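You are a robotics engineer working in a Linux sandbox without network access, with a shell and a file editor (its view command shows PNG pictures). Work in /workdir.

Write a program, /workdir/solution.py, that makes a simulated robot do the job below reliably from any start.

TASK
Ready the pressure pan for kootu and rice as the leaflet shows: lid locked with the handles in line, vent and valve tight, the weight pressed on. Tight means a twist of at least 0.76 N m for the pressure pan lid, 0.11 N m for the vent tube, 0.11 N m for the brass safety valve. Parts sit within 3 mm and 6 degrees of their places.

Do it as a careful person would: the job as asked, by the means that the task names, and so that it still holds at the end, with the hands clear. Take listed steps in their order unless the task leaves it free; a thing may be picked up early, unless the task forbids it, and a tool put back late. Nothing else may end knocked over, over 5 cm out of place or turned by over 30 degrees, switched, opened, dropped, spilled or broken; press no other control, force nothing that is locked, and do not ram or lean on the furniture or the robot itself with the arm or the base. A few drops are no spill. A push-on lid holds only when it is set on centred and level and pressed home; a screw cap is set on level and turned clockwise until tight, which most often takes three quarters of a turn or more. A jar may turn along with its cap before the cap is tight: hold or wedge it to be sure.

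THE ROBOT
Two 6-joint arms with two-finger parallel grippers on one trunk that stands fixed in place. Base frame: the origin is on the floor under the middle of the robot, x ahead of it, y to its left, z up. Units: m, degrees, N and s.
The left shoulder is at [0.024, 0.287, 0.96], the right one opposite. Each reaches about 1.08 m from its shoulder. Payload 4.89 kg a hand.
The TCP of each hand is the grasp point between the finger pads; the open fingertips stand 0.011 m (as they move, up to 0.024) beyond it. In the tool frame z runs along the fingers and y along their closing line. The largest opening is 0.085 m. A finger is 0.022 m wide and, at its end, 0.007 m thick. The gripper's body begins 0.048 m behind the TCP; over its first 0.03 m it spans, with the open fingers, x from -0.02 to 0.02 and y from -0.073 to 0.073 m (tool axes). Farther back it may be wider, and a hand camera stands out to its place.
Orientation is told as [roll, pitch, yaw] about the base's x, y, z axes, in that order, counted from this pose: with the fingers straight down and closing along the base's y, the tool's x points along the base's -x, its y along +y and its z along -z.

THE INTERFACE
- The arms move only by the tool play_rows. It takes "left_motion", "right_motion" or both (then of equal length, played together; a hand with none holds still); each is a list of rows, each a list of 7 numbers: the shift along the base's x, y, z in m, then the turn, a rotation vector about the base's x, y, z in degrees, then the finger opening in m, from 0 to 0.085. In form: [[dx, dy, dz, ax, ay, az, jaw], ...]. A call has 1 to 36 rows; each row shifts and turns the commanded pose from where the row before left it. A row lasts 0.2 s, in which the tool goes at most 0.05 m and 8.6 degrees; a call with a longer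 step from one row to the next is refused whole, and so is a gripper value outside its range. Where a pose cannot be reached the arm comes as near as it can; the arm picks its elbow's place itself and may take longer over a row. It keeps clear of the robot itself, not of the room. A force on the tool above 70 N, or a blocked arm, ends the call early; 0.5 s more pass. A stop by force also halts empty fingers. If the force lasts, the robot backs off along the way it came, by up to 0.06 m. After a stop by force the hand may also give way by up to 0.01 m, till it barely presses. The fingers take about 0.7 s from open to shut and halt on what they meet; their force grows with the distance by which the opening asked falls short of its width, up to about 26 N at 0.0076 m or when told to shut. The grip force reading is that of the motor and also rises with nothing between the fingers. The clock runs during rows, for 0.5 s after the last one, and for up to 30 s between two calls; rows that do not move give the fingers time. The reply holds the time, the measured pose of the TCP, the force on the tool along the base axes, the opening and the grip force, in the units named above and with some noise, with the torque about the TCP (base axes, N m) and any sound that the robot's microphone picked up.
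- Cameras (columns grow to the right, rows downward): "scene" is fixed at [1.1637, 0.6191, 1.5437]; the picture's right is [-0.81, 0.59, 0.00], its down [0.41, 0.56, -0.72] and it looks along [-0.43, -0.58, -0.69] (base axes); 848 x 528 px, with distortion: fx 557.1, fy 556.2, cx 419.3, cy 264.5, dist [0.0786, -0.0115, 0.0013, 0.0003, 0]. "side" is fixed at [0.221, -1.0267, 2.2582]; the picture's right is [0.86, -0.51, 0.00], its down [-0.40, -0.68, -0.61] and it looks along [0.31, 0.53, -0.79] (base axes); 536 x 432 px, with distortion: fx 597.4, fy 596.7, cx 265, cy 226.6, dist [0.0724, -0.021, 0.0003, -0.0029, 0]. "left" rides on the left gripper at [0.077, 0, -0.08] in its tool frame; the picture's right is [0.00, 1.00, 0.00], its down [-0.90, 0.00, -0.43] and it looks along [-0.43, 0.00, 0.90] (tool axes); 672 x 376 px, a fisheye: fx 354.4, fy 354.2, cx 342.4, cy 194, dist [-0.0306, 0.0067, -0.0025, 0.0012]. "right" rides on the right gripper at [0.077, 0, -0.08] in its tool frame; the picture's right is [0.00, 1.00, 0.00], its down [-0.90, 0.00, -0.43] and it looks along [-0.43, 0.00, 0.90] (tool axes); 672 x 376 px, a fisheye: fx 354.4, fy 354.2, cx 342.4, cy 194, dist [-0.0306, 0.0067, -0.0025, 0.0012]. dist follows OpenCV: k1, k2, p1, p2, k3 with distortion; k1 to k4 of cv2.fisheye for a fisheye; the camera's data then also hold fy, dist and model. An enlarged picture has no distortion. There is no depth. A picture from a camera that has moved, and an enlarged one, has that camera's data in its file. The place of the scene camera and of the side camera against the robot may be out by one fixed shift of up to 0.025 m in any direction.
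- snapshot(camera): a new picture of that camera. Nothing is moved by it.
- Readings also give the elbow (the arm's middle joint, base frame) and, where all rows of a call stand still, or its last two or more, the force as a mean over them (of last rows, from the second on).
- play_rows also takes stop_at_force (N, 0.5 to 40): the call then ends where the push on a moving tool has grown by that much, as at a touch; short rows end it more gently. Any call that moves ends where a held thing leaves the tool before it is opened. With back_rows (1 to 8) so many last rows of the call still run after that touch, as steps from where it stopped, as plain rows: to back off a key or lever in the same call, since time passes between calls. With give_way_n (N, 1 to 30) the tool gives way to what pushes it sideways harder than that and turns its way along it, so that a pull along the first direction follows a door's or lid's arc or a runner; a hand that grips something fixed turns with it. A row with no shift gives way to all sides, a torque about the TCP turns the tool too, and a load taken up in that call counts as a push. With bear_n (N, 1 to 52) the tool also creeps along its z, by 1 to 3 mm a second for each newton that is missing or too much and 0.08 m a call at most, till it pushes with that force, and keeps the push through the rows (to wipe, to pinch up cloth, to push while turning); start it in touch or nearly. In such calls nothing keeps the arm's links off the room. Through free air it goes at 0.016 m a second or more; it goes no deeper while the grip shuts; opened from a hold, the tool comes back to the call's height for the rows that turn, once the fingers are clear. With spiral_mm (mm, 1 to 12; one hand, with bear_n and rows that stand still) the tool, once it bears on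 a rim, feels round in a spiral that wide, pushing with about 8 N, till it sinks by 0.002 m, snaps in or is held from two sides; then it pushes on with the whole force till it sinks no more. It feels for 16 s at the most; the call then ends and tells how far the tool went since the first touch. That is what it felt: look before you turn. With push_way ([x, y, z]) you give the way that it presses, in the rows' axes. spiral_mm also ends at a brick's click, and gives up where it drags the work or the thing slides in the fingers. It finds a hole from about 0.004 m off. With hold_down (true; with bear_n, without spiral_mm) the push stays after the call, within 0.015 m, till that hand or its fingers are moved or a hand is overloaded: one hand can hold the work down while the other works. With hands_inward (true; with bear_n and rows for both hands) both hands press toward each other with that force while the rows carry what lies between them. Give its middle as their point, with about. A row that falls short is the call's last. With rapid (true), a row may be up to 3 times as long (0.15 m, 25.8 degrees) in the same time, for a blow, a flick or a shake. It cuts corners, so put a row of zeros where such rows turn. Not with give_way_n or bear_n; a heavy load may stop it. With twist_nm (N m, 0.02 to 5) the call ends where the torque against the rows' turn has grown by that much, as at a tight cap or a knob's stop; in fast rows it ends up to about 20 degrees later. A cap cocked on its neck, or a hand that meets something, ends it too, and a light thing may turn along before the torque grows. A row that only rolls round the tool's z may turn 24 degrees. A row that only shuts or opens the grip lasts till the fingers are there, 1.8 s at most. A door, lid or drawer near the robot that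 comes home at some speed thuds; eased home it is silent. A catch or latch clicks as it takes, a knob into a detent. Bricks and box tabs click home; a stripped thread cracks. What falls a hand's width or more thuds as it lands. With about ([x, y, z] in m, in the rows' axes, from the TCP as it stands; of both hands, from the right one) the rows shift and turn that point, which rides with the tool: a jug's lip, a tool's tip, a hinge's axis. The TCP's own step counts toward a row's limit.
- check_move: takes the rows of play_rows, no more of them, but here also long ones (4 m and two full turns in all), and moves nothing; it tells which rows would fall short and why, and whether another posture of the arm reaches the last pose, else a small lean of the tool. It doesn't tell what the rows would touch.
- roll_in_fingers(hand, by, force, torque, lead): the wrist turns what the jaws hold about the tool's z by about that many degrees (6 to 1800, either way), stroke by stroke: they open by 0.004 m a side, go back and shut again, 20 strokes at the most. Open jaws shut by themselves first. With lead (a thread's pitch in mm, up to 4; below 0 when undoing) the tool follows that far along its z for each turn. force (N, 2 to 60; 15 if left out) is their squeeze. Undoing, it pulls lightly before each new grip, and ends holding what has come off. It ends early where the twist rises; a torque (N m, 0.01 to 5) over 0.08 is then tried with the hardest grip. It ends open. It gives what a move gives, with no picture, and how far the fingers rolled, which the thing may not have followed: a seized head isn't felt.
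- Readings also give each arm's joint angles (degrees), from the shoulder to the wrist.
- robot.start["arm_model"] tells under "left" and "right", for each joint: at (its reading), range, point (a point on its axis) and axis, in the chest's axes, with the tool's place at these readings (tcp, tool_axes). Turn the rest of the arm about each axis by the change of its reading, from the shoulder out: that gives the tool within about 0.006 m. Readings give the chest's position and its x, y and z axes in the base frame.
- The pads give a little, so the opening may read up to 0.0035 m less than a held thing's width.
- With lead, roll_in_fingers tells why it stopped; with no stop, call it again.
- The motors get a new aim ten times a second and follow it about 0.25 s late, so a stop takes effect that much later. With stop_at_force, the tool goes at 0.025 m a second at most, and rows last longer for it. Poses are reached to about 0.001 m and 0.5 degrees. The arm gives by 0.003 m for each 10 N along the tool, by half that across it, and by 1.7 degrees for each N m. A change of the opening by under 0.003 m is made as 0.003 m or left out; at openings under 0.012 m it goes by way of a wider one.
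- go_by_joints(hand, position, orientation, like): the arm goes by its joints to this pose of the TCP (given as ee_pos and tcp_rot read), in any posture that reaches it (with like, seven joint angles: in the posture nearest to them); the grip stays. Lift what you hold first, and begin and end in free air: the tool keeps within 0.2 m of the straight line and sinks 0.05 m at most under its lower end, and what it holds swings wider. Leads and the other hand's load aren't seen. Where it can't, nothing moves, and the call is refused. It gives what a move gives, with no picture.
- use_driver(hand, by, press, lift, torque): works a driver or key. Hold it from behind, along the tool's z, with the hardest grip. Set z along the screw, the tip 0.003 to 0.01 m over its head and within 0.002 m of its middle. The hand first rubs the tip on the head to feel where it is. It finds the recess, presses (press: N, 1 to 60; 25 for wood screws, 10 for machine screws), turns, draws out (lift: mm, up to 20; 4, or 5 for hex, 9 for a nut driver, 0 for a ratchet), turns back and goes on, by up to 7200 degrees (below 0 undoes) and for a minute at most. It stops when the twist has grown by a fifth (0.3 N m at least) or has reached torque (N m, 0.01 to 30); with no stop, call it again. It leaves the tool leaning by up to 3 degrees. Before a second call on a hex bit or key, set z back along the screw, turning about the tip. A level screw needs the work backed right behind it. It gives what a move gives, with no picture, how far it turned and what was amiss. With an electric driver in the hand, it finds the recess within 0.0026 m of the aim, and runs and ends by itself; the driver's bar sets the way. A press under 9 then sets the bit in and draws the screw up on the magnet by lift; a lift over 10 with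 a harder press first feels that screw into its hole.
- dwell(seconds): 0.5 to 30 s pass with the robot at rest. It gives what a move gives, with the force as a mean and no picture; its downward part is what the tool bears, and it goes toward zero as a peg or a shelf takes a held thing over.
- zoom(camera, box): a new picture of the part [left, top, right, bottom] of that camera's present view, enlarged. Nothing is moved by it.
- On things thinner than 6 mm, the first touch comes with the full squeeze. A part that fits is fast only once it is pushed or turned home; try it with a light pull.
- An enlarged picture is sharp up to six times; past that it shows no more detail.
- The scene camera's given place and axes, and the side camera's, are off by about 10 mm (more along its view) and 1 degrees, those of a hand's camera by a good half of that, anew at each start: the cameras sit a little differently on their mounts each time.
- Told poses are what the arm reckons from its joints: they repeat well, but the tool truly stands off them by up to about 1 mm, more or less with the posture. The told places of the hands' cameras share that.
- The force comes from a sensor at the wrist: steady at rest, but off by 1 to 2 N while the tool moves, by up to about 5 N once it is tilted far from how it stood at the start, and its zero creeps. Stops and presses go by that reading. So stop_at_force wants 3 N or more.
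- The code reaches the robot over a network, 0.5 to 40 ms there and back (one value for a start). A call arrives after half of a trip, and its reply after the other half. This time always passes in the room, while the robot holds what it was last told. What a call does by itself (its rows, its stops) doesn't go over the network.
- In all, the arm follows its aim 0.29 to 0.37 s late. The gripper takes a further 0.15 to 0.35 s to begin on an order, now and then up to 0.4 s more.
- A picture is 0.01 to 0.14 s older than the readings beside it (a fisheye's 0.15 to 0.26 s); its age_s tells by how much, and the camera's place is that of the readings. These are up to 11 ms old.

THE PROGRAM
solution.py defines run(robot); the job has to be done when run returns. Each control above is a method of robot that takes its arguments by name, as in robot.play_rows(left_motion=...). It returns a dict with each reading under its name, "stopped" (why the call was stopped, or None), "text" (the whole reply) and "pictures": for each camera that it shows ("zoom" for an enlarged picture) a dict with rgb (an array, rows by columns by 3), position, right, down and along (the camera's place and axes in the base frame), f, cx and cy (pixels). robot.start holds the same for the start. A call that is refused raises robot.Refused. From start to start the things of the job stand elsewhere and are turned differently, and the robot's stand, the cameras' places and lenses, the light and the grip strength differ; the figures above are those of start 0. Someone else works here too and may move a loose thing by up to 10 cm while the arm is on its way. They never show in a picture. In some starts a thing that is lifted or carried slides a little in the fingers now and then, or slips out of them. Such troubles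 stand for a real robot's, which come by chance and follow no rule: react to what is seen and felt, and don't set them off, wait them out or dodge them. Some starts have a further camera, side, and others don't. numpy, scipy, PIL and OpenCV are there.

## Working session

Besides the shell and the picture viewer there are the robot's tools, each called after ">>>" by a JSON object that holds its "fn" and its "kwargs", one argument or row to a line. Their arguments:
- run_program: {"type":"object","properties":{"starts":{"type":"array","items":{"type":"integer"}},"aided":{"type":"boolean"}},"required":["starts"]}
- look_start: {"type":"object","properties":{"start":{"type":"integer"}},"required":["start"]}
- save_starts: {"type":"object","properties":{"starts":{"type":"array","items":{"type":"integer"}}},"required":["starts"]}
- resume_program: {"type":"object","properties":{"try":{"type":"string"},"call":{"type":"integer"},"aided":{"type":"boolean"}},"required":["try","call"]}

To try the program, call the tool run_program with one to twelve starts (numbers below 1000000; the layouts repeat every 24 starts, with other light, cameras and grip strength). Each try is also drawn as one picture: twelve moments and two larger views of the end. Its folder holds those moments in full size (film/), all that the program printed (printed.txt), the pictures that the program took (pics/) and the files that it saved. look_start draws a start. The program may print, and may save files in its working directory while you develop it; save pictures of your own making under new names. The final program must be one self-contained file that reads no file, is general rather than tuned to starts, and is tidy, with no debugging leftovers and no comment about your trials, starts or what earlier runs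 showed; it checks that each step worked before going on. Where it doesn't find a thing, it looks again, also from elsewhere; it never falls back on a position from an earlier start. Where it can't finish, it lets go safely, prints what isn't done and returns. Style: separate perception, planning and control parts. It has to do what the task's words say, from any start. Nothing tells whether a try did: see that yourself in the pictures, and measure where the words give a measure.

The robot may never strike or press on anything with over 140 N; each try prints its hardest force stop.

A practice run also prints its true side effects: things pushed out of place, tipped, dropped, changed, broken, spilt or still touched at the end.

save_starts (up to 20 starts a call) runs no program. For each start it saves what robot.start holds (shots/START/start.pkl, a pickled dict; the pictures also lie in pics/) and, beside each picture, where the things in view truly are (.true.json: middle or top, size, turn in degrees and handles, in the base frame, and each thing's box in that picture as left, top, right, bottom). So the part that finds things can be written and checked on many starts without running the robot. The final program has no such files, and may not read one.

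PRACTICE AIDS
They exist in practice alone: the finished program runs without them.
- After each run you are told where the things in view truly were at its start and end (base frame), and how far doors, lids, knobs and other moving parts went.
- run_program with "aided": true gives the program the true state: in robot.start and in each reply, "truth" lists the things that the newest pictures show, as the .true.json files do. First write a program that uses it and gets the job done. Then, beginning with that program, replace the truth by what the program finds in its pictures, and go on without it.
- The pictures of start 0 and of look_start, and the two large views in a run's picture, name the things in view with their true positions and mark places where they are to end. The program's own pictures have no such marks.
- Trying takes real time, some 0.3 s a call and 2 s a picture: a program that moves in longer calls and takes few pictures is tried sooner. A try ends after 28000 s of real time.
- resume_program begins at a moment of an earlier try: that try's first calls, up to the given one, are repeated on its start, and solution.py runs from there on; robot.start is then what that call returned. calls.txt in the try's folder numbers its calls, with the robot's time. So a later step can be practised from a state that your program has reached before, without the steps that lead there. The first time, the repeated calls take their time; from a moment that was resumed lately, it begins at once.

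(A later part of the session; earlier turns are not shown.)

```bash
cd /workdir && cat src/3_perception.py
```

```text
# ======================================================================================
# Perception: shapes are found by their colours and edges, then fitted to the edges
# ======================================================================================

def ramp(value, low, high):
    return np.clip((value - low) / (high - low), 0.0, 1.0)


def told_pose(picture):
    axes = np.column_stack([picture["right"], picture["down"], picture["along"]])
    return Pose(picture["position"], Rotation.from_matrix(axes).as_matrix())


def to_pixels(picture, points):
    """Where points given in a hand camera's own axes lie in its picture."""
    flat = points[..., :2] / np.maximum(points[..., 2:], 1e-4)
    if picture.get("model") == "fisheye":
        radius = norm(flat)[..., None] + 1e-9
        angle = np.arctan(radius)
        flat = flat * angle * np.polyval([*picture["dist"][::-1], 1.0], angle ** 2) / radius
    return flat * [picture["f"], picture.get("fy", picture["f"])] + [picture["cx"], picture["cy"]]


def meets_box(origin, rays, low, high):
    """Which of the stretches from origin to origin + ray pass through a box."""
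    rays = np.where(np.abs(rays) < 1e-9, 1e-9, rays)
    a, b = (low - origin) / rays, (high - origin) / rays
    enter, leave = np.minimum(a, b).max(-1), np.maximum(a, b).min(-1)
    return (enter < leave) & (enter < 1) & (leave > 0)


class View:
    """A picture from a hand camera, with the camera's corrected pose and what blocks its sight."""

    DIRECTIONS = 8

    def __init__(self, picture, correction, tool, opening):
        self.picture, self.tool, self.opening = picture, tool, opening
        self.camera = told_pose(picture) @ correction
        self.size = vec(*picture["rgb"].shape[1::-1])
        self.blocked = np.zeros(picture["rgb"].shape[:2], np.uint8)

    def project(self, points):
        return to_pixels(self.picture, (points - self.camera.p) @ self.camera.R)

    def pixel_size(self, point):
        return norm(point - self.camera.p) / self.picture["f"]

    def block(self, shape, pose):
        """Leave out of later fits the part of the picture that a thing covers."""
        rims = np.vstack([circlet(shape.radius + 0.0007, z, 24) for z in (0, shape.height)])
        pixels = np.clip(self.project(pose @ rims), -5000, 5000).astype(np.int32)
        cv2.fillConvexPoly(self.blocked, cv2.convexHull(pixels), 1)

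    def inside(self, pixels):
        return ((pixels > 3) & (pixels < self.size - 4)).all(-1)

    def nearest(self, image, pixels):
        index = np.clip(np.rint(pixels), 0, self.size - 1).astype(int)
        return image[index[..., 1], index[..., 0]]

    def shows(self, points):
        """Which points lie in the picture and are hidden neither by the hand nor by its load."""
        pixels = self.project(points)
        seen = self.inside(pixels) & (self.nearest(self.blocked, pixels) == 0)
        eye = self.tool.inverse() @ self.camera.p
        rays = (points - self.camera.p) @ self.tool.R
        tip, half = fingertip(self.opening), self.opening / 2
        for side in (vec(1, 1, 1), vec(1, -1, 1)):
            for low, high in (((-0.0118, half - 0.0005, -0.05), (0.0118, half + 0.014, tip + 0.001)),
                              ((-0.02, half, -0.05), (0.02, half + 0.032, tip - 0.037)),
                              ((-0.02, 0, -0.1), (0.02, 0.075, tip - 0.052))):
                seen &= ~meets_box(eye, rays, side * low, side * high)
        return seen

    @cached_property
    def colours(self):
        """For each colour, how surely each pixel has it."""
        rgb = cv2.GaussianBlur(self.picture["rgb"].astype(np.float32), (0, 0), 1.0)
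        r, g, b = np.moveaxis(rgb, -1, 0)
        redness, yellowness = (r - g) / (r + g + 12), (g - b) / (g + b + 12)
        plain = ramp(redness, -0.17, -0.07)
        grey = plain * ramp(redness, 0.17, 0.10) * ramp(yellowness, 0.22, 0.13)
        black = grey * ramp(rgb.max(-1), 115, 75)
        return {"plain": plain, "teal": (1 - plain) * ramp(yellowness, 0.3, 0.15), "black": black,
                "steel": grey * ramp(rgb.max(-1), 55, 90), "red": ramp(redness, 0.17, 0.30),
                "brass": ramp(yellowness, 0.12, 0.28) * ramp(redness, -0.02, 0.03)
                * ramp(redness, 0.28, 0.2),
                "green": ramp(yellowness, 0.1, 0.2) * ramp(redness, 0.06, 0.02),
                "wood": ramp(redness, 0.04, 0.07) * ramp(yellowness, 0.10, 0.15)}

    def colour_match(self, patches, places, rotation):
        """How well a shape's coloured points match the picture at each of many places."""
        match = np.ones(len(places))
        for colour, points in patches:
            pixels = self.project(places[:, None] + points @ rotation.T)
            value = self.nearest(self.colours[colour.split()[-1]], pixels)
            value = 1 - value if colour.startswith("not") else value
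            known = self.inside(pixels)
            if len(places) < 200:
                known = self.shows(places[:, None] + points @ rotation.T)
            match *= ((value * known).sum(1) + 0.3) / (known.sum(1) + 0.6)
        return match

    @cached_property
    def gradients(self):
        """The colour gradient's tensor at each pixel, and the strength of a faint true edge."""
        rgb = cv2.GaussianBlur(self.picture["rgb"].astype(np.float32), (0, 0), 0.9)
        gx, gy = (cv2.Scharr(rgb, cv2.CV_32F, *order) / 32 for order in ((1, 0), (0, 1)))
        tensor = np.dstack([(gx * gx).sum(-1), (gx * gy).sum(-1), (gy * gy).sum(-1)])
        grain = np.sqrt(np.percentile(tensor[::4, ::4, 0] + tensor[::4, ::4, 2], 30))
        return tensor, 2.0 + 1.5 * grain

    def across(self, tensor, nx, ny):
        """The strength of an edge with that normal, in faint edges."""
        xx, xy, yy = tensor[..., 0], tensor[..., 1], tensor[..., 2]
        normal = xx * nx * nx + 2 * xy * nx * ny + yy * ny * ny
        return np.sqrt(np.maximum(normal - 3 * (xx + yy - normal), 0)) / self.gradients[1]

    @cached_property
    def edge_maps(self):
        angles = np.arange(self.DIRECTIONS, dtype=np.float32) * np.pi / self.DIRECTIONS
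        strengths = [self.across(self.gradients[0], np.cos(a), np.sin(a)) for a in angles]
        return np.dstack([s / (s + 2) for s in strengths]).astype(np.float32)

    def normals(self, points, tangents):
        along = unit(self.project(points + 1e-4 * tangents) - self.project(points))
        return along[..., ::-1] * [1, -1]

    def edge_match(self, maps, points, tangents):
        """The mean edge strength under each row of points."""
        pixels, normals = self.project(points), self.normals(points, tangents)
        angle = np.arctan2(normals[..., 1], normals[..., 0])
        direction = np.rint(angle * self.DIRECTIONS / np.pi).astype(int) % self.DIRECTIONS
        index = np.clip(np.rint(pixels), 0, self.size - 1).astype(int)
        return (maps[index[..., 1], index[..., 0], direction] * self.inside(pixels)).mean(-1)

    def soft_edge_maps(self, blur):
        return cv2.GaussianBlur(self.edge_maps, (0, 0), max(0.6, blur))

    def outline(self, shape, pose):
        """The shape's edge points that this picture shows, and their tangents."""
        points, tangents = shape.samples(pose.inverse() @ self.camera.p)
        points, tangents = pose @ points, tangents @ pose.R.T
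        seen = self.shows(points)
        return points[seen], tangents[seen], seen.mean()

    def edge_offsets(self, points, tangents, reach):
        """For each point: its normal, the way to the edge near it (pixels), that edge's strength."""
        normals = self.normals(points, tangents)
        steps = span(2.5 * reach + 1, 0.5)
        probe = (self.project(points)[:, None] + steps[:, None] * normals[:, None]).astype(np.float32)
        tensor = cv2.remap(self.gradients[0], probe[..., 0], probe[..., 1], cv2.INTER_LINEAR)
        strength = self.across(tensor, normals[:, :1], normals[:, 1:])
        before, here, after = strength[:, :-4], strength[:, 2:-2], strength[:, 4:]
        peak = (here >= strength[:, 1:-3]) & (here >= strength[:, 3:-1])
        merit = peak * here / (here + 3) * np.exp(-0.5 * (steps[2:-2] / reach) ** 2)
        best = np.arange(len(points)), merit.argmax(1)
        bend = np.minimum(before[best] - 2 * here[best] + after[best], -1e-3)
        fine = np.clip(0.5 * (before[best] - after[best]) / bend, -0.6, 0.6)
        return normals, steps[2:-2][best[1]] + fine, here[best] * peak[best]


class Fit:
    """A shape's pose as fitted, with the share of its edges and colours that the pictures bear out."""

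    def __init__(self, shape, pose, views):
        self.pose, hits, shown = pose, [np.zeros(1)], []
        for view in views:
            points, tangents, share = view.outline(shape, pose)
            shown.append(share)
            if len(points):
                slack = 0.9 + 0.00012 / view.pixel_size(pose.p)
                _, offsets, strength = view.edge_offsets(points, tangents, slack)
                hits.append((np.abs(offsets) < slack) * ramp(strength, 0.5, 1.3))
        self.edges = np.concatenate(hits).mean() * ramp(max(shown), 0.1, 0.3)
        self.colours = max(view.colour_match(shape.colours + shape.marks, pose.p[None], pose.R)[0]
                           for view in views)
        self.merit = self.edges * np.sqrt(self.colours)
        self.good = self.edges > 0.38
        self.sure = self.good and self.colours > 0.3


# How far a fit may stray from its guess: shifts along x, y, z and turns about them
RESTING = (0.01, 0.01, 0.0003, 0.1, 0.1, 10)
UPRIGHT = (0.01, 0.01, 0.003, 0.2, 0.2, 10)
LOOSE = (0.01, 0.01, 0.006, 6, 6, 10)
ASKEW = (0.02, 0.02, 0.012, 1, 1, 10)         # while the camera's place on its mount is not known


def refine(views, shape, pose, freedom=RESTING, first_reach=3.0, frame=None):
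    """Move a shape from a near guess onto the edges in the views."""
    frame = frame or Pose(pose @ shape.pivot)
    spread = vec(*freedom[:5], freedom[5] if shape.period else 0.01)
    guess, pivot, state = frame.inverse() @ pose, frame.p, np.zeros(6)
    for reach in np.geomspace(first_reach, 1.0, 7):
        stiffness, pull = np.diag(spread ** -2), -state / spread ** 2
        for view in views:
            points, tangents, _ = view.outline(shape, pose)
            if len(points) < 8:
                continue
            normals, offsets, strength = view.edge_offsets(points, tangents, reach)
            pixels = view.project(points)
            slope = np.stack([((view.project(points + 1e-5 * axis) - pixels) * normals).sum(1) / 1e-5
                              for axis in frame.R.T], 1)
            levers = frame.inverse() @ points - state[:3]
            jacobian = np.hstack([slope, np.radians(np.cross(levers, slope))])
            noise = 0.3 + 0.00005 / view.pixel_size(pivot)
            weight = strength ** 2 / (strength ** 2 + 1) / (1 + (offsets / (0.7 * reach)) ** 2) ** 2
            weight *= min(1.0, 30 / len(points)) / noise ** 2
            stiffness += jacobian.T @ (jacobian * weight[:, None])
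            pull += jacobian.T @ (weight * offsets)
        state = state + np.linalg.solve(stiffness, pull)
        pose = frame @ Pose(state[:3], turn(state[3:])) @ guess
    return Fit(shape, pose, views)


def best_apart(places, scores, distance, count):
    """The indices of the best scores whose places lie apart."""
    scores, chosen = scores.copy(), []
    while len(chosen) < count and scores.max() > 0:
        chosen.append(scores.argmax())
        scores[norm(places - places[chosen[-1]]) < distance] = 0
    return chosen


def locate(view, shape, guess, within=0.008, yaw_within=0.0, freedom=RESTING, heights=(0.0,)):
    """Find a shape near a guessed pose."""
    pixel = view.pixel_size(guess @ shape.pivot)
    step = max(1.5 * pixel, within / 12)
    maps = view.soft_edge_maps(0.45 * step / pixel)
    shifts = grid(span(within, step), span(within, step), heights)
    yaw_step = min(8.0, np.degrees(1.5 * step / shape.radius))
    tried, scores = [], []
    for yaw in span(min(yaw_within, shape.period / 2), yaw_step):
        pose = guess @ level_pose([0, 0, 0], yaw)
        points, tangents, _ = view.outline(shape, pose)
        if len(points) < 8:
            continue
        every = len(points) // 110 + 1
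        edges = view.edge_match(maps, points[::every] + shifts[:, None], tangents[::every])
        colours = view.colour_match(shape.colours + shape.marks, pose.p + shifts, pose.R)
        tried.append(np.c_[shifts, np.full(len(shifts), yaw)])
        scores.append(edges * (0.15 + colours))
    fits = [Fit(shape, guess, [view])]
    if tried:
        tried = np.vstack(tried)
        scale = [1, 1, 1, step / yaw_step]
        for k in best_apart(tried * scale, np.concatenate(scores), 2.5 * step, 2 + len(heights)):
            pose = (guess @ level_pose([0, 0, 0], tried[k, 3])).shifted(tried[k, :3])
            fits.append(refine([view], shape, pose, freedom, max(2.5, step / pixel)))
    return max(fits[1:] or fits, key=lambda fit: fit.merit)


def held_pose(view, shape, guess, pinch, sag):
    """Find a held thing. It may sag by some degrees, and may have slid or swung between the pads."""
    pixel = view.pixel_size(pinch.p)
    maps, reach = view.soft_edge_maps(0.0004 / pixel), max(2.5, 0.0006 / pixel)

    def best_fit(swings, slides, freedom, count):
        tried, scores, shifts = [guess], [np.full(1, 1e-6)], slides @ pinch.R.T
        for angles in grid(span(sag, 1.5), swings, [0]):
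            pose = guess.turned(turn(pinch.R @ angles), pinch.p)
            points, tangents, _ = view.outline(shape, pose)
            if len(points) >= 8:
                every = len(points) // 110 + 1
                scores.append(view.edge_match(maps, points[::every] + shifts[:, None], tangents[::every]))
                tried += [pose.shifted(shift) for shift in shifts]
        places = np.array([np.r_[pose.p, 0.02 * pose.R[:, 2]] for pose in tried])
        return max((refine([view], shape, tried[k], freedom, reach, pinch)
                    for k in best_apart(places, np.concatenate(scores), 0.0015, count)),
                   key=lambda fit: fit.edges - 8 * norm(fit.pose.p - guess.p))

    give = 0.05 + sag / 3
    kept = best_fit([0], grid(span(0.001, 0.0005), [0], [0]), (0.0007, 0.0005, 0.0001, give, give, give), 2)
    if kept.edges > 0.7:
        return kept
    slid = best_fit(span(24, 6 if shape.height + shape.radius < 0.03 else 2),
                    grid(span(0.008, 0.0008), [0], np.arange(-0.004, 0.013, 0.0016)),
                    (0.0015, 0.0005, 0.002, give, 2, give), 5)
    return slid if slid.edges > kept.edges + 0.2 else kept


def candidates(view, shape, z, count=3):
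    """The likeliest level poses of a shape that rests at height z anywhere in a wide view."""
    step = 0.004 if shape.radius > 0.03 else 0.0025
    ahead = view.camera.R[:, 2]
    middle = view.camera.p + ahead * (z - view.camera.p[2]) / min(ahead[2], -0.3)
    places = grid(middle[0] + span(0.27, step), middle[1] + span(0.36, step), [z])
    places = places[view.shows(places + shape.pivot)]
    if not len(places):
        return []
    colours = view.colour_match(shape.colours, places, np.eye(3))
    likely = np.argsort(-colours)[:9000 if shape.radius > 0.03 else 600]
    places, scores = places[likely], colours[likely]
    if shape.radius > 0.03:
        points, tangents = shape.samples(UP, round_only=True)
        maps = view.soft_edge_maps(0.45 * step / view.pixel_size(middle))
        scores = scores * view.edge_match(maps, places[:, None] + points[::3], tangents[::3])
    fits = [locate(view, shape, Pose(places[k]), step, 180, UPRIGHT)
            for k in best_apart(places, scores, min(0.03, 1.5 * shape.radius), count)]
    return sorted(fits, key=lambda fit: -fit.merit)


def calibrate(sightings, shape):
    """The camera's true pose against its told one, from views of one resting thing.

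    Gives the correction, the thing's pose and the misfit of the worst view (m).
    """
    matches = []
    for view, fit in sightings:
        points, tangents, _ = view.outline(shape, fit.pose)
        normals, offsets, strength = view.edge_offsets(points, tangents, 1.2)
        sure = (strength > 1) & (np.abs(offsets) < 2)
        pixels = view.project(points) + normals * offsets[:, None]
        matches.append((view, told_pose(view.picture), fit.pose.inverse() @ points[sure],
                        pixels[sure], normals[sure] * view.pixel_size(fit.pose.p)))
    first = sightings[0][1].pose

    def unpack(x):
        return (Pose(x[:3], turn(x[3:6])),
                level_pose(first.at_height(shape.rest_z).p + x[6:9], first.yaw + x[9]))

    def misfits(x):
        correction, pose = unpack(x)
        return [((to_pixels(view.picture, (told @ correction).inverse() @ (pose @ points)) - pixels)
                 * normals).sum(1) for view, told, points, pixels, normals in matches]

    spread = vec(*[0.006] * 3, *[0.7] * 3, 0.02, 0.02, 0.0005, 3 if shape.period else 0.01)
    solved = least_squares(lambda x: np.concatenate(
        [m / (1e-4 * np.sqrt(len(m) / 6)) for m in misfits(x * spread)] + [x]), np.zeros(10))
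    worst = max(np.sqrt(np.mean(m ** 2)) for m in misfits(solved.x * spread))
    return (*unpack(solved.x * spread), worst)


def table_map(view, places):
    """For places at the table's height: whether the view shows them, shows wood, shows a tray."""
    pixels, seen = view.project(places), view.shows(places)
    return (seen, seen & (view.nearest(view.colours["wood"], pixels) > 0.5),
            seen & (view.nearest(view.colours["teal"], pixels) > 0.5))
```

```bash
cd /workdir && cat src/4_planning.py src/5_control.py
```

```text
# ======================================================================================
# Planning: reach, grips, routes and where the pan has to stand
# ======================================================================================

ARM_BASES = {"left": vec(0.06, 0.42), "right": vec(0.06, -0.42)}
CAMERA_PLACE = vec(0.077, 0, -0.08)
YAW_LIMIT = 122
LID_FOOT = 0.105                  # the height of the closed lid's foot above the pan's
WEIGHT_FOOT = 0.0205              # that of the weight's foot above the vent tube's


def spare_reach(side, p):
    """How much farther out an upright hand could go at that height."""
    stretch = np.sqrt(max(0.817 ** 2 - (p[2] - 0.718) ** 2, 0)) + 0.1
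    return np.hypot(stretch, 0.134) - norm(p[:2] - ARM_BASES[side])


def within_reach(side, pose, spare=0.006):
    """The pose, drawn in toward the shoulder as far as an upright hand needs."""
    short = max(0.0, spare - spare_reach(side, pose.p))
    return pose.shifted(np.r_[unit(ARM_BASES[side] - pose.p[:2]) * short, 0])


def upright(tool):
    """A tool pose with its axes swapped so that z points up and the yaw is the hand's."""
    return Pose(tool.p, tool.R @ FINGERS_DOWN)


def viewing_pose(target, distance, yaw=0.0, slant=0.0, ahead=17.0, aside=0.0):
    """The tool pose whose camera sees the target so many degrees off the fingers' direction."""
    pose = hand_pose([0, 0, 0], yaw, slant)
    sight = turn([aside, -ahead, 0]) @ UP
    return pose.shifted(target - pose @ (CAMERA_PLACE + distance * sight))


class Grip:
    """How a thing is held: the fingertips' place and the hand's yaw in the thing's frame.

    opening, release: the fingers' gap before and after; hover: the height of the last look;
    sag: how far the thing's own weight may tip it in the fingers.
    """

    def __init__(self, tips, width, opening, release, hover, yaw=0.0, sag=0.0):
        self.tool = hand_pose(vec(*tips) + UP * fingertip(width), yaw)
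        self.pinch = Pose(UP * (fingertip(width) - 0.006))      # in the tool's axes
        self.width, self.opening, self.release = width, opening, release
        self.hover, self.sag = hover, sag


WALL_GRIP = Grip((0, -0.0645, 0.0315), 0.0038, 0.022, 0.0125, 0.030, sag=6)
GRIPS = {TRIVET: Grip((-0.0645, 0, 0.086), 0.0221, 0.040, 0.031, 0.030, sag=1.5),
         RICE: WALL_GRIP,
         CABBAGE: WALL_GRIP,
         COVER: Grip((0, 0, 0.0115), 0.0174, 0.036, 0.030, 0.030),
         LID: Grip((-0.0255, 0, 0.0390), 0.0582, 0.075, 0.072, 0.028, yaw=90, sag=1.5),
         RED_WASHER: Grip((0, 0, -0.006), 0.0221, 0.036, 0.032, 0.024),
         BLACK_WASHER: Grip((0, 0, -0.006), 0.0259, 0.040, 0.036, 0.024),
         VENT: Grip((0, 0, 0.002), 0.0189, 0.034, 0.028, 0.048),
         VALVE: Grip((0, 0, 0.0025), 0.0250, 0.040, 0.034, 0.026),
         WEIGHT: Grip((0, 0, 0.028), 0.0221, 0.038, 0.036, 0.030)}
LID_HANDLE_GRIP = Grip((0.094, 0, 0.017), 0.0499, 0.062, 0.064, 0.035, yaw=180)
PAN_HANDLE_WIDTH = 0.0317
PAN_HANDLE_TOOL = hand_pose((0.207, 0, 0.087), 180, 70) @ Pose(-UP * fingertip(PAN_HANDLE_WIDTH))


def hand_hull(opening):
    """Points on the underside of the fingers, knuckles, body and camera, in the tool's axes."""
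    tip, half = fingertip(opening), opening / 2

    def both(*ys):
        return np.r_[ys, np.negative(ys)]

    return np.vstack([grid(both(0.011), both(half, half + 0.014), [tip]),
                      grid(span(0.02, 0.02), both(0, half + 0.015, half + 0.03), [tip - 0.040]),
                      grid(span(0.04, 0.02), span(0.06, 0.02), [tip - 0.066]),
                      grid([0.06, 0.08, 0.1], span(0.04, 0.02), [-0.060])])


def columns(shape, pose):
    """A thing as upright cylinders: rows of x, y, radius and top."""
    return np.array([[*(pose @ vec(x, 0, 0))[:2], radius, pose.p[2] + top]
                     for x, radius, top in shape.columns])


def underside(shape):
    return np.vstack([circlet(radius * share, 0, max(6, int(300 * radius * share))) + [x, 0, 0]
                      for x, radius, _ in shape.columns for share in (0.5, 1.0)])


def headroom(points, obstacles, margin):
    """How far the points could sink before one comes within the margin of an obstacle."""
    near = norm(points[:, None, :2] - obstacles[:, :2]) < obstacles[:, 2] + margin
    return np.where(near, points[:, 2:] - obstacles[:, 3], 1.0).min(initial=1.0)


def clear_above(pose, hull, obstacles):
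    return pose.raised(max(0.0, 0.012 - headroom(pose @ hull, obstacles, 0.015)))


def best_turn(side, shape, pose, obstacles):
    """Among the poses in which a thing looks alike, the one whose grip suits the hand best."""
    grip, step = GRIPS[shape], shape.period or 15
    hull = hand_hull(grip.opening)

    def cost(option):
        tool = option @ grip.tool
        yaw = abs(upright(tool).yaw)
        tight = sum(headroom(tool @ hull, obstacles, m) < 0.003 for m in (0.002, 0.006, 0.012, 0.02))
        short = max(0.0, 0.02 - spare_reach(side, tool.p + UP * grip.hover))
        return 1e4 * (yaw > YAW_LIMIT) + 150 * tight + 2e4 * short + yaw

    first = pose if shape.period else pose @ level_pose([0, 0, 0], -pose.yaw)
    return min((first @ level_pose([0, 0, 0], a) for a in range(0, 360, step)), key=cost)


def posture(tool, near_yaw=0.0):
    """A tool pose as place, lean and yaw, in which motions are straight."""
    pose = upright(tool)
    return np.r_[pose.p, swing(pose.R[:, 2]), near_yaw + wrap(pose.yaw - near_yaw)]


def pose_of(state):
    return Pose(state[:3], turn(state[3:6]) @ turn_z(state[6]) @ FINGERS_DOWN)


def route(side, start, yaw, goal, hull, obstacles):
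    """Waypoints that lead up, across at a height that clears the obstacles, and down."""
    z = max(start.p[2], goal.p[2])
    ends = posture(start.at_height(z), yaw), posture(goal.at_height(z))
    z = max(clear_above(pose_of(state), hull, obstacles).p[2] for state in np.linspace(*ends, 30))
    return [within_reach(side, end.at_height(z)) for end in (start, goal)
            if z > end.p[2] + 0.002] + [goal]


def path_rows(start, yaw, waypoints, stride, sweep):
    """The steps (shift, turn) along the waypoints, eased in and out on each stretch."""
    rows, here, last = [], posture(start, yaw), start
    for waypoint in waypoints:
        change = posture(waypoint) - here
        length = max(norm(change[:3]) / stride, (norm(change[3:6]) + abs(change[6])) / sweep)
        shares = np.r_[0.5, np.ones(int(length)), 0.5] if length > 0.5 else np.ones(1)
        for share in np.cumsum(shares) / shares.sum():
            pose = pose_of(here + share * change)
            rows.append(np.r_[pose.p - last.p, turn_vector(pose.R @ last.R.T)])
            last = pose
        here = here + change
    return rows


def levelled(shape, pose):
    """The level pose nearest to a fitted one."""
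    return level_pose(pose @ shape.pivot - shape.pivot, pose.yaw)


def dipped(seat, angle, height):
    """An inner pan with only its far side down on its seat, and its axis over the seat at that height."""
    pose = seat.turned(turn(-angle * seat.R[:, 0]), seat.p + UP * height)
    return pose.raised(seat.p[2] - (pose @ vec(0, 0.062, 0))[2])


def room_in_pan(pan, tool):
    """The shift that keeps the fingers off the pan's wall."""
    outward = (tool.p - pan.p) * [1, 1, 0]
    return -unit(outward) * max(0.0, norm(outward) - 0.063)


def nudging_pose(rice, direction):
    """The shut hand inside the rice pan, leaning off the pan's wall, and its free way to the rice pan's."""
    bearing = np.degrees(np.arctan2(direction[1], direction[0]))
    yaw = wrap(bearing, 180)
    slant = 14 if abs(yaw - bearing) < 1 else -14
    way, half_finger, wall = 0.006, 0.0108, 0.0625
    tips = rice @ vec(0, 0, 0.036) + direction * (wall - half_finger - way)
    return hand_pose(tips, yaw, slant) @ Pose(-UP * fingertip(0)), way


def reach_lacking(pan):
    """By how much the hands fall short of working upright, with some reach to spare, on a pan there."""
    return max(0.010 - spare_reach("left", pan @ vec(VALVE_SEAT[0], 0, 0.21)),
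               0.012 - spare_reach("right", pan @ vec(0, 0, 0.18)), 0.0)


def work_place(pan, places, seen, wood, tray):
    """The nearest pose of the pan, on the table and off the trays, that both hands reach upright."""
    lane = np.abs(places[:, 1] - pan.p[1]) < 0.11
    edge = np.percentile(places[wood & lane, 0], 0.5)
    best, least = pan, np.inf
    for shift in grid(np.arange(0, -0.33, -0.005), span(0.13, 0.005), [0]):
        pose = pan.shifted(shift)
        near = norm(places[:, :2] - pose.p[:2]) < 0.099
        if pose.p[0] < edge + 0.07 or (tray & near).sum() > 2:
            continue
        cost = 20 * reach_lacking(pose) + norm(shift * [1, 1.5, 0])
        if cost < least:
            best, least = pose, cost
    return best


# ======================================================================================
# Control: one hand with its camera
# ======================================================================================

class Hand:
    def __init__(self, robot, side):
        self.robot, self.side, self.heard = robot, side, ""
        self.read(robot.start)
        self.jaw = min(self.width, 0.085)
        self.lens = robot.start["pictures"].get(side) or robot.snapshot(camera=side)["pictures"][side]
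        self.mount = self.pose.inverse() @ told_pose(self.lens)
        self.correction, self.calibrated = Pose([0, 0, 0]), False
        self.holds, self.load = None, None      # the shape in the fingers, its pose in the tool's axes

    def read(self, reply):
        side = self.side
        angles = Rotation.from_euler("xyz", reply[side + "_tcp_rot"], degrees=True)
        self.pose = Pose(reply[side + "_ee_pos"], angles.as_matrix() @ FINGERS_DOWN)
        self.width = reply[side + "_grip_width"]
        self.force = vec(*reply.get(side + "_mean force", reply[side + "_force"]))
        self.torque = vec(*reply[side + "_wrist_torque"])
        self.heard += str(reply.get("heard") or "")
        joints = reply[side + "_joint angles"]
        self.wound = (joints[-1] - joints[0]) * (1 if side == "left" else -1)
        return reply

    def call(self, control, **arguments):
        return self.read(getattr(self.robot, control)(**arguments))

    def play(self, rows, **options):
        """Play steps (shift, turn) at the present opening; gives why they were stopped, if so."""
        rows = [[*map(float, row), float(self.jaw)] for row in rows]
        for first in range(0, len(rows), 36):
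            reply = self.call("play_rows", **{self.side + "_motion": rows[first:first + 36]}, **options)
            if reply["stopped"]:
                return reply["stopped"]
        return None

    def rest(self, count=2, **options):
        return self.play(np.zeros((count, 6)), **options)

    def go(self, *waypoints, stride=0.045, sweep=8.0):
        """Move through free air."""
        if self.holds:
            stride = min(stride, 0.03)
        for way in (waypoints, waypoints[-1:]):
            stopped = self.play(path_rows(self.pose, self.wound, way, stride, sweep) + [np.zeros(6)] * 2)
            self.feel_load()
            if stopped or norm(self.pose.p - way[-1].p) < 0.002:
                break
        if stopped or norm(self.pose.p - waypoints[-1].p) > 0.004:
            raise Trouble(f"the {self.side} hand did not get there ({stopped or 'out of reach'})")

    def settle(self, pose):
        """Come down onto a place again till the level miss is slight; the arm ignores tiny steps."""
        for slight in (0.0003, 0.0004, 0.0005, 0.0006):
            miss = (pose.p - self.pose.p) * [1, 1, 0]
            if norm(miss) < slight:
                break
            up, down = np.r_[0.8 * miss + UP * 0.003, 0, 0, 0], vec(0, 0, -0.001, 0, 0, 0)
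            self.play([up, down, down, down, np.zeros(6)])

    def rise(self, height):
        self.go(within_reach(self.side, self.pose.raised(height)), stride=0.015)

    def feel(self, shift, force=4.0, stride=0.005, first=()):
        """Shift slowly; tells whether something was met on the way."""
        count = int(norm(shift) / stride) + 1
        stopped = self.play([*first] + [np.r_[shift / count, 0, 0, 0]] * count, stop_at_force=force)
        self.feel_load()
        return stopped is not None

    def lower_to(self, place, force=4.0, stride=0.005):
        """Sink slowly to a height or to a pose right below; tells whether something was met."""
        if not isinstance(place, Pose):
            return self.feel(UP * (place - self.pose.p[2]), force, stride)
        shift = place.p - self.pose.p
        return self.feel(UP * shift[2], force, stride, [np.r_[shift[:2], 0, 0, 0, 0]])

    def touch_down(self, depth):
        if not self.lower_to(self.pose.p[2] - depth, 3, 0.001):
            raise Trouble(f"the {self.side} hand felt nothing under it")

    def swivel(self, axis_point, angle, sweep=2.0, **options):
        """Turn about the vertical through a point."""
        count = int(abs(angle) / sweep) + 1
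        about = [*map(float, (axis_point - self.pose.p)[:2]), 0.0]
        return self.play([vec(0, 0, 0, 0, 0, angle / count)] * count + [np.zeros(6)] * 3,
                         about=about, **options)

    def twist_about(self, axis_point, free_force):
        """The torque on the tool about the vertical through a point."""
        return (self.torque + np.cross(self.pose.p - axis_point, self.force - free_force))[2]

    def open(self, opening):
        self.jaw, self.holds, self.load = opening, None, None
        self.rest()

    def shut(self, shape, pose, width):
        """Close the fingers on a thing at that pose, and make sure that they hold it."""
        self.jaw = 0.0
        self.rest(3)
        if abs(self.width - width) > min(0.003, 0.6 * width):
            raise Trouble(f"the fingers missed the {shape.name}")
        self.holds, self.load, self.held_width = shape, self.pose.inverse() @ pose, self.width

    def feel_load(self):
        if self.holds and self.width < self.held_width - min(0.005, 0.6 * self.held_width):
            name, self.holds, self.load = self.holds.name, None, None
            raise Trouble(f"the {name} slipped out of the fingers")

    def hull(self):
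        points = hand_hull(max(self.width, self.jaw))
        return np.vstack([points, self.load @ underside(self.holds)]) if self.holds else points

    def look(self, point=None, radius=None):
        """A view from the hand's camera: all of it, or enlarged around a point."""
        if point is None:
            picture = self.robot.snapshot(camera=self.side)["pictures"][self.side]
        else:
            sight = (self.pose @ self.mount @ self.correction).inverse() @ point
            size = vec(*self.lens["rgb"].shape[1::-1])
            half = np.clip(self.lens["f"] * np.arctan2(radius, norm(sight)), 56, size[1] / 2)
            middle = np.clip(to_pixels(self.lens, sight), half, size - half)
            box = [int(round(v)) for v in (*(middle - half), *(middle + half))]
            picture = self.robot.zoom(camera=self.side, box=box)["pictures"]["zoom"]
        return View(picture, self.correction, self.pose, self.width)
```

```bash
cd /workdir && sed -n 1,270p src/6_task.py
```

```text
# ======================================================================================
# The job
# ======================================================================================

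LOOSE_THINGS = {"right": (TRIVET, RICE, CABBAGE, COVER),
                "left": (LID, RED_WASHER, VENT, BLACK_WASHER, VALVE, WEIGHT)}
LOOKOUTS = {"right": ((0.68, -0.24, 1.08), (0.68, -0.44, 1.05), (0.62, -0.05, 1.08), (0.56, -0.3, 1.05)),
            "left": ((0.66, 0.32, 1.02), (0.66, 0.50, 1.02), (0.66, 0.14, 1.02), (0.55, 0.32, 1.02),
                     (0.80, 0.36, 1.02))}
PARKED = {"right": hand_pose((0.48, -0.40, 1.08)), "left": hand_pose((0.48, 0.42, 1.08))}
# distance (as a share of the usual one), yaw, slant, ahead, aside
CALIBRATION_VIEWS = ((1, 0, 0, 17, 0), (1, 85, 0, 12, 0), (1.5, 30, 0, 17, 20), (1, 0, 28, 17, 0),
                     (1.5, -30, 0, 32, -10), (1, -85, 0, 12, 0))
LID_TWIST = 1.3                   # N m, against the 0.76 asked for
NUT_TWIST = 0.2                   # N m, against the 0.11 asked for
THREAD_LEAD = 1.25                # mm
STACK = {TRIVET: 0.005, RICE: 0.012, CABBAGE: 0.051, COVER: 0.090}      # feet above the pan's foot
TOLERANCE, ANGLE_TOLERANCE = 0.003, 6.0
WORK_YAW = 55.0                   # the left hand's yaw over the lid


def is_small(shape):
    return shape.radius < 0.03


class Job:
    def __init__(self, robot):
        self.robot = robot
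        self.left, self.right = Hand(robot, "left"), Hand(robot, "right")
        self.known = {}           # where each thing was last seen
        self.taken = {}           # where each thing was last picked up
        self.placed = set()       # what has been let go of at its seat
        self.stack = {}           # the poses of the things in the pan, in the pan's frame
        self.home = None          # where the pan stood before it was drawn near

    def steps(self):
        return [("the right hand's camera checked", self.right, lambda: self.get_ready(self.right, TRIVET)),
                ("the pan drawn within reach", self.right, self.draw_pan),
                ("the trivet in the pan", self.right, lambda: self.put_in_pan(TRIVET)),
                ("the rice pan on the trivet", self.right, lambda: self.put_in_pan(RICE)),
                ("the cabbage pan on the rice pan", self.right, lambda: self.put_in_pan(CABBAGE)),
                ("the cover on the cabbage pan", self.right, lambda: self.put_in_pan(COVER)),
                ("the left hand's camera checked", self.left, lambda: self.get_ready(self.left, RED_WASHER)),
                ("the pan held by its handle", self.right, self.hold_pan),
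                ("the lid set on", self.left, self.put_lid),
                ("the lid locked", self.left, self.lock_lid),
                ("the red washer on its stud", self.left, lambda: self.put_washer(RED_WASHER, VENT_STUD)),
                ("the vent tube tight", self.left, lambda: self.screw_on(VENT, VENT_STUD)),
                ("the black washer on its stud", self.left, lambda: self.put_washer(BLACK_WASHER, VALVE_STUD)),
                ("the safety valve tight", self.left, lambda: self.screw_on(VALVE, VALVE_STUD)),
                ("the weight pressed on", self.left, self.put_weight),
                ("the pan back in its place", self.right, self.return_pan)]

    # ---- moving and looking ----------------------------------------------------------

    def obstacles(self, but=None):
        return np.vstack([np.zeros((0, 4))] + [columns(shape, pose) for shape, pose in self.known.items()
                                                if shape is not but])

    def move(self, hand, goal, jaw=None, but=None):
        """Take a hand to a pose, over whatever lies between."""
        hand.jaw = hand.jaw if jaw is None else jaw
        hand.go(*route(hand.side, hand.pose, hand.wound, goal, hand.hull(), self.obstacles(but)))

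    def move_near(self, hand, goal):
        """Take a hand to a pose for looking, or as near to it as is clear and within reach."""
        hand.jaw = hand.jaw if hand.holds else 0.085
        for _ in range(2):
            goal = within_reach(hand.side, clear_above(goal, hand.hull(), self.obstacles()), 0.012)
        self.move(hand, goal)

    def view_of(self, hand, shape, pose, yaw=0.0, margin=0.012):
        """An enlarged view of a thing from nearly straight above."""
        middle = pose @ shape.pivot
        distance, ahead = (0.165, 5) if is_small(shape) else (0.10 + 1.7 * shape.radius, 21)
        self.move_near(hand, viewing_pose(middle, distance, yaw, ahead=ahead))
        return hand.look(middle, shape.radius + margin)

    def survey(self, hand, lookout, wanted):
        """Note where the loose things of a hand's side lie; gives the candidates for one of them."""
        self.move_near(hand, hand_pose(lookout))
        view, found = hand.look(), []
        for shape in dict.fromkeys((*LOOSE_THINGS[hand.side], PAN, wanted)):
            if shape is wanted or not (shape in self.known or shape is hand.holds):
                fits = candidates(view, shape, shape.rest_z)
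                if fits and fits[0].merit > (0.35 if shape in self.known else 0.2):
                    self.known[shape] = fits[0].pose.at_height(shape.rest_z)
                if shape is wanted:
                    found = [fit.pose.at_height(shape.rest_z) for fit in fits if fit.merit > 0.15]
        return found

    def guesses(self, hand, shape):
        lookouts = list(LOOKOUTS[hand.side])
        if shape in self.known:
            x, y, _ = self.known[shape].p
            lookouts.insert(0, (x - 0.06, y, 1.02))
            yield self.known[shape]
        for lookout in lookouts:
            yield from self.survey(hand, lookout, shape)[:2]

    def find(self, hand, shape):
        """A close view of a thing and its pose in it; the thing is searched for where need be."""
        for guess in self.guesses(hand, shape):
            yaw = 0.0
            if shape in GRIPS:
                guess = best_turn(hand.side, shape, guess, self.obstacles(shape))
                yaw = upright(guess @ GRIPS[shape].tool).yaw
            view = self.view_of(hand, shape, guess, yaw, 0.02)
            levels = np.unique([shape.rest_z, TRAY_Z, TABLE_Z]) - guess.p[2]
            freedom, heights = (RESTING, levels) if hand.calibrated else (ASKEW, span(0.028, 0.007))
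            fit = locate(view, shape, guess, 0.018, 30 if is_small(shape) else 6, freedom, heights)
            if fit.sure:
                self.known[shape] = fit.pose
                return view, fit.pose
        raise Trouble(f"the {shape.name} was not found")

    def get_ready(self, hand, shape):
        """Learn how a hand's camera sits on its mount, from views of one thing."""
        other = self.left if hand is self.right else self.right
        self.move(other, PARKED[other.side])
        _, pose = self.find(hand, shape)
        middle, sightings = pose.at_height(shape.rest_z) @ shape.pivot, []
        for share, *angles in CALIBRATION_VIEWS:
            self.move_near(hand, viewing_pose(middle, share * (0.15 + shape.radius), *angles))
            view = hand.look(middle, shape.radius + 0.025)
            fit = locate(view, shape, pose, 0.028, 0, ASKEW)
            if fit.sure:
                sightings.append((view, fit))
        if len(sightings) < len(CALIBRATION_VIEWS) - 1:
            raise Trouble(f"the {shape.name} was not seen well enough")
        correction, pose, misfit = calibrate(sightings, shape)
        if misfit > 0.0006:
            raise Trouble(f"the views of the {shape.name} do not agree")
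        hand.correction, hand.calibrated, self.known[shape] = correction, True, pose

    # ---- picking and carrying --------------------------------------------------------

    def pick(self, hand, shape):
        grip = GRIPS[shape]
        above, pose = self.find(hand, shape)
        pose = best_turn(hand.side, shape, pose, self.obstacles(shape))
        self.move(hand, (pose @ grip.tool).raised(grip.hover), grip.opening, but=shape)
        near = self.look_at_grip(hand, shape, pose)
        pose = refine([above, near], shape, pose, UPRIGHT, 0.0012 / near.pixel_size(pose.p)).pose
        if not Fit(shape, pose, [near]).good:
            raise Trouble(f"the {shape.name} is no longer where it was seen")
        self.taken[shape] = levelled(shape, pose)
        self.take(hand, shape, self.taken[shape])

    def take(self, hand, shape, pose):
        """Come down on a thing from right above it, grip it and lift it."""
        grip = GRIPS[shape]
        if hand.lower_to(pose @ grip.tool):
            raise Trouble(f"the fingers met something on the way to the {shape.name}")
        hand.shut(shape, pose, grip.width)
        hand.load.p[1] = grip.tool.inverse().p[1]       # the closing fingers centre it
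        del self.known[shape]
        self.placed.discard(shape)
        hand.rise(0.025)

    @staticmethod
    def look_at_grip(hand, shape, pose):
        if is_small(shape):
            return hand.look(pose @ shape.pivot, 0.012 + max(shape.radius, 0.45 * shape.height))
        return hand.look()

    def see_load(self, hand, view):
        """Measure how the held thing sits in the fingers, and leave it out of later fits in that view."""
        shape, expected = hand.holds, hand.pose @ hand.load
        fit = held_pose(view, shape, expected, hand.pose @ GRIPS[shape].pinch, GRIPS[shape].sag)
        if not fit.good:
            raise Trouble(f"the {shape.name} is not seen in the fingers")
        hand.load = hand.pose.inverse() @ fit.pose
        view.block(shape, fit.pose)

    def set_down(self, hand, seat, slack=0.003, force=4.0):
        """Lower the held thing onto its seat, and make sure that it got there."""
        tool = seat @ hand.load.inverse()
        hand.go(tool.at_height(hand.pose.p[2]))
        if not hand.lower_to(tool.raised(0.009), force + 1):
            hand.lower_to(tool.raised(-0.006), force, 0.0015)
        if hand.pose.p[2] > tool.p[2] + slack:
            raise Trouble(f"the {hand.holds.name} caught on its way down")

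    def leave(self, hand, seat):
        shape = hand.holds
        hand.open(GRIPS[shape].release)
        self.known[shape] = seat
        self.placed.add(shape)

    def put_back(self, hand):
        """Set the held thing down where it was picked up."""
        shape, place = hand.holds, self.taken[hand.holds]
        self.move(hand, place.raised(0.025) @ hand.load.inverse())
        self.set_down(hand, place, 0.02)
        hand.open(GRIPS[shape].opening)
        self.known[shape] = place
        hand.rise(GRIPS[shape].hover)

    # ---- the pan ---------------------------------------------------------------------

    def see_pan(self, view):
        fit = locate(view, PAN, self.known[PAN], 0.006, 2)
        if not fit.good:
            raise Trouble("the pan is no longer where it was seen")
        self.known[PAN] = levelled(PAN, fit.pose).at_height(TABLE_Z)
        return self.known[PAN]

    def hold_pan(self):
        hand = self.right
        _, pan = self.find(hand, PAN)
        self.move(hand, (pan @ PAN_HANDLE_TOOL).raised(0.06), 0.06)
        if not locate(hand.look(), PAN, pan, 0.003, 1, UPRIGHT).good:
            raise Trouble("the pan is no longer where it was seen")
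        pan = levelled(PAN, pan).at_height(TABLE_Z)
        if hand.lower_to(pan @ PAN_HANDLE_TOOL, 6):
            raise Trouble("the fingers met something on the way to the pan's handle")
        hand.shut(PAN, pan, PAN_HANDLE_WIDTH)

    def slide_pan(self, goal):
        """Slide the held pan over the table, and let go of it."""
        hand = self.right
        hand.go(hand.pose.shifted((goal.p - (hand.pose @ hand.load).p) * [1, 1, 0]), stride=0.012)
        self.known[PAN] = (hand.pose @ hand.load).at_height(TABLE_Z)
        hand.open(0.06)
        hand.go(hand.pose.raised(0.09))

    def draw_pan(self):
        hand = self.right
        _, pan = self.find(hand, PAN)
        self.move_near(hand, viewing_pose(pan.p - [0.17, 0, 0], 0.42, ahead=22))
        places = grid(pan.p[0] + np.arange(-0.42, 0.1, 0.004), pan.p[1] + span(0.26, 0.004), [TRAY_Z])
        goal = work_place(pan, places, *table_map(hand.look(), places))
        if apart(goal, pan) > 0.004:
            self.hold_pan()
            self.home = self.home or self.known[PAN]
            self.slide_pan(goal)
            _, pan = self.find(hand, PAN)
        if reach_lacking(pan) > 0.008:
            raise Trouble("the pan does not stand within reach of both hands")

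    def return_pan(self):
        hand = self.right
        self.move(self.left, PARKED["left"], 0.085)
        if hand.holds is PAN:
            self.slide_pan(self.home or self.known[PAN])
        self.move(hand, PARKED["right"], 0.085)

    # ---- what goes into the pan ------------------------------------------------------

    def support_of(self, shape):
        """The pose, in the pan's frame, of what a thing in the pan rests on."""
        index = list(STACK).index(shape)
        return self.stack[list(STACK)[index - 1]] if index else Pose([0, 0, 0])

    def seat_in_pan(self, shape):
        """A thing's pose at its seat, with its gripped side turned to the right hand."""
        offset = self.support_of(shape).p * [1, 1, 0] * (0.5 if shape is RICE else 1.0)
        return self.known[PAN] @ level_pose(offset + UP * STACK[shape], 180)

    def look_into_pan(self, shape):
        """Note how a thing sits in the pan; gives its error as a share of what is allowed."""
        view, _ = self.find(self.right, PAN)
        pan = self.see_pan(view)
        fit = locate(view, shape, self.seat_in_pan(shape), 0.012, 8, LOOSE, (0.0, 0.004))
        if not fit.sure:
            self.placed.discard(shape)
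            raise Trouble(f"the {shape.name} is not seen in the pan")
        self.known[shape] = fit.pose
        pose = self.stack[shape] = pan.inverse() @ levelled(shape, fit.pose)
```

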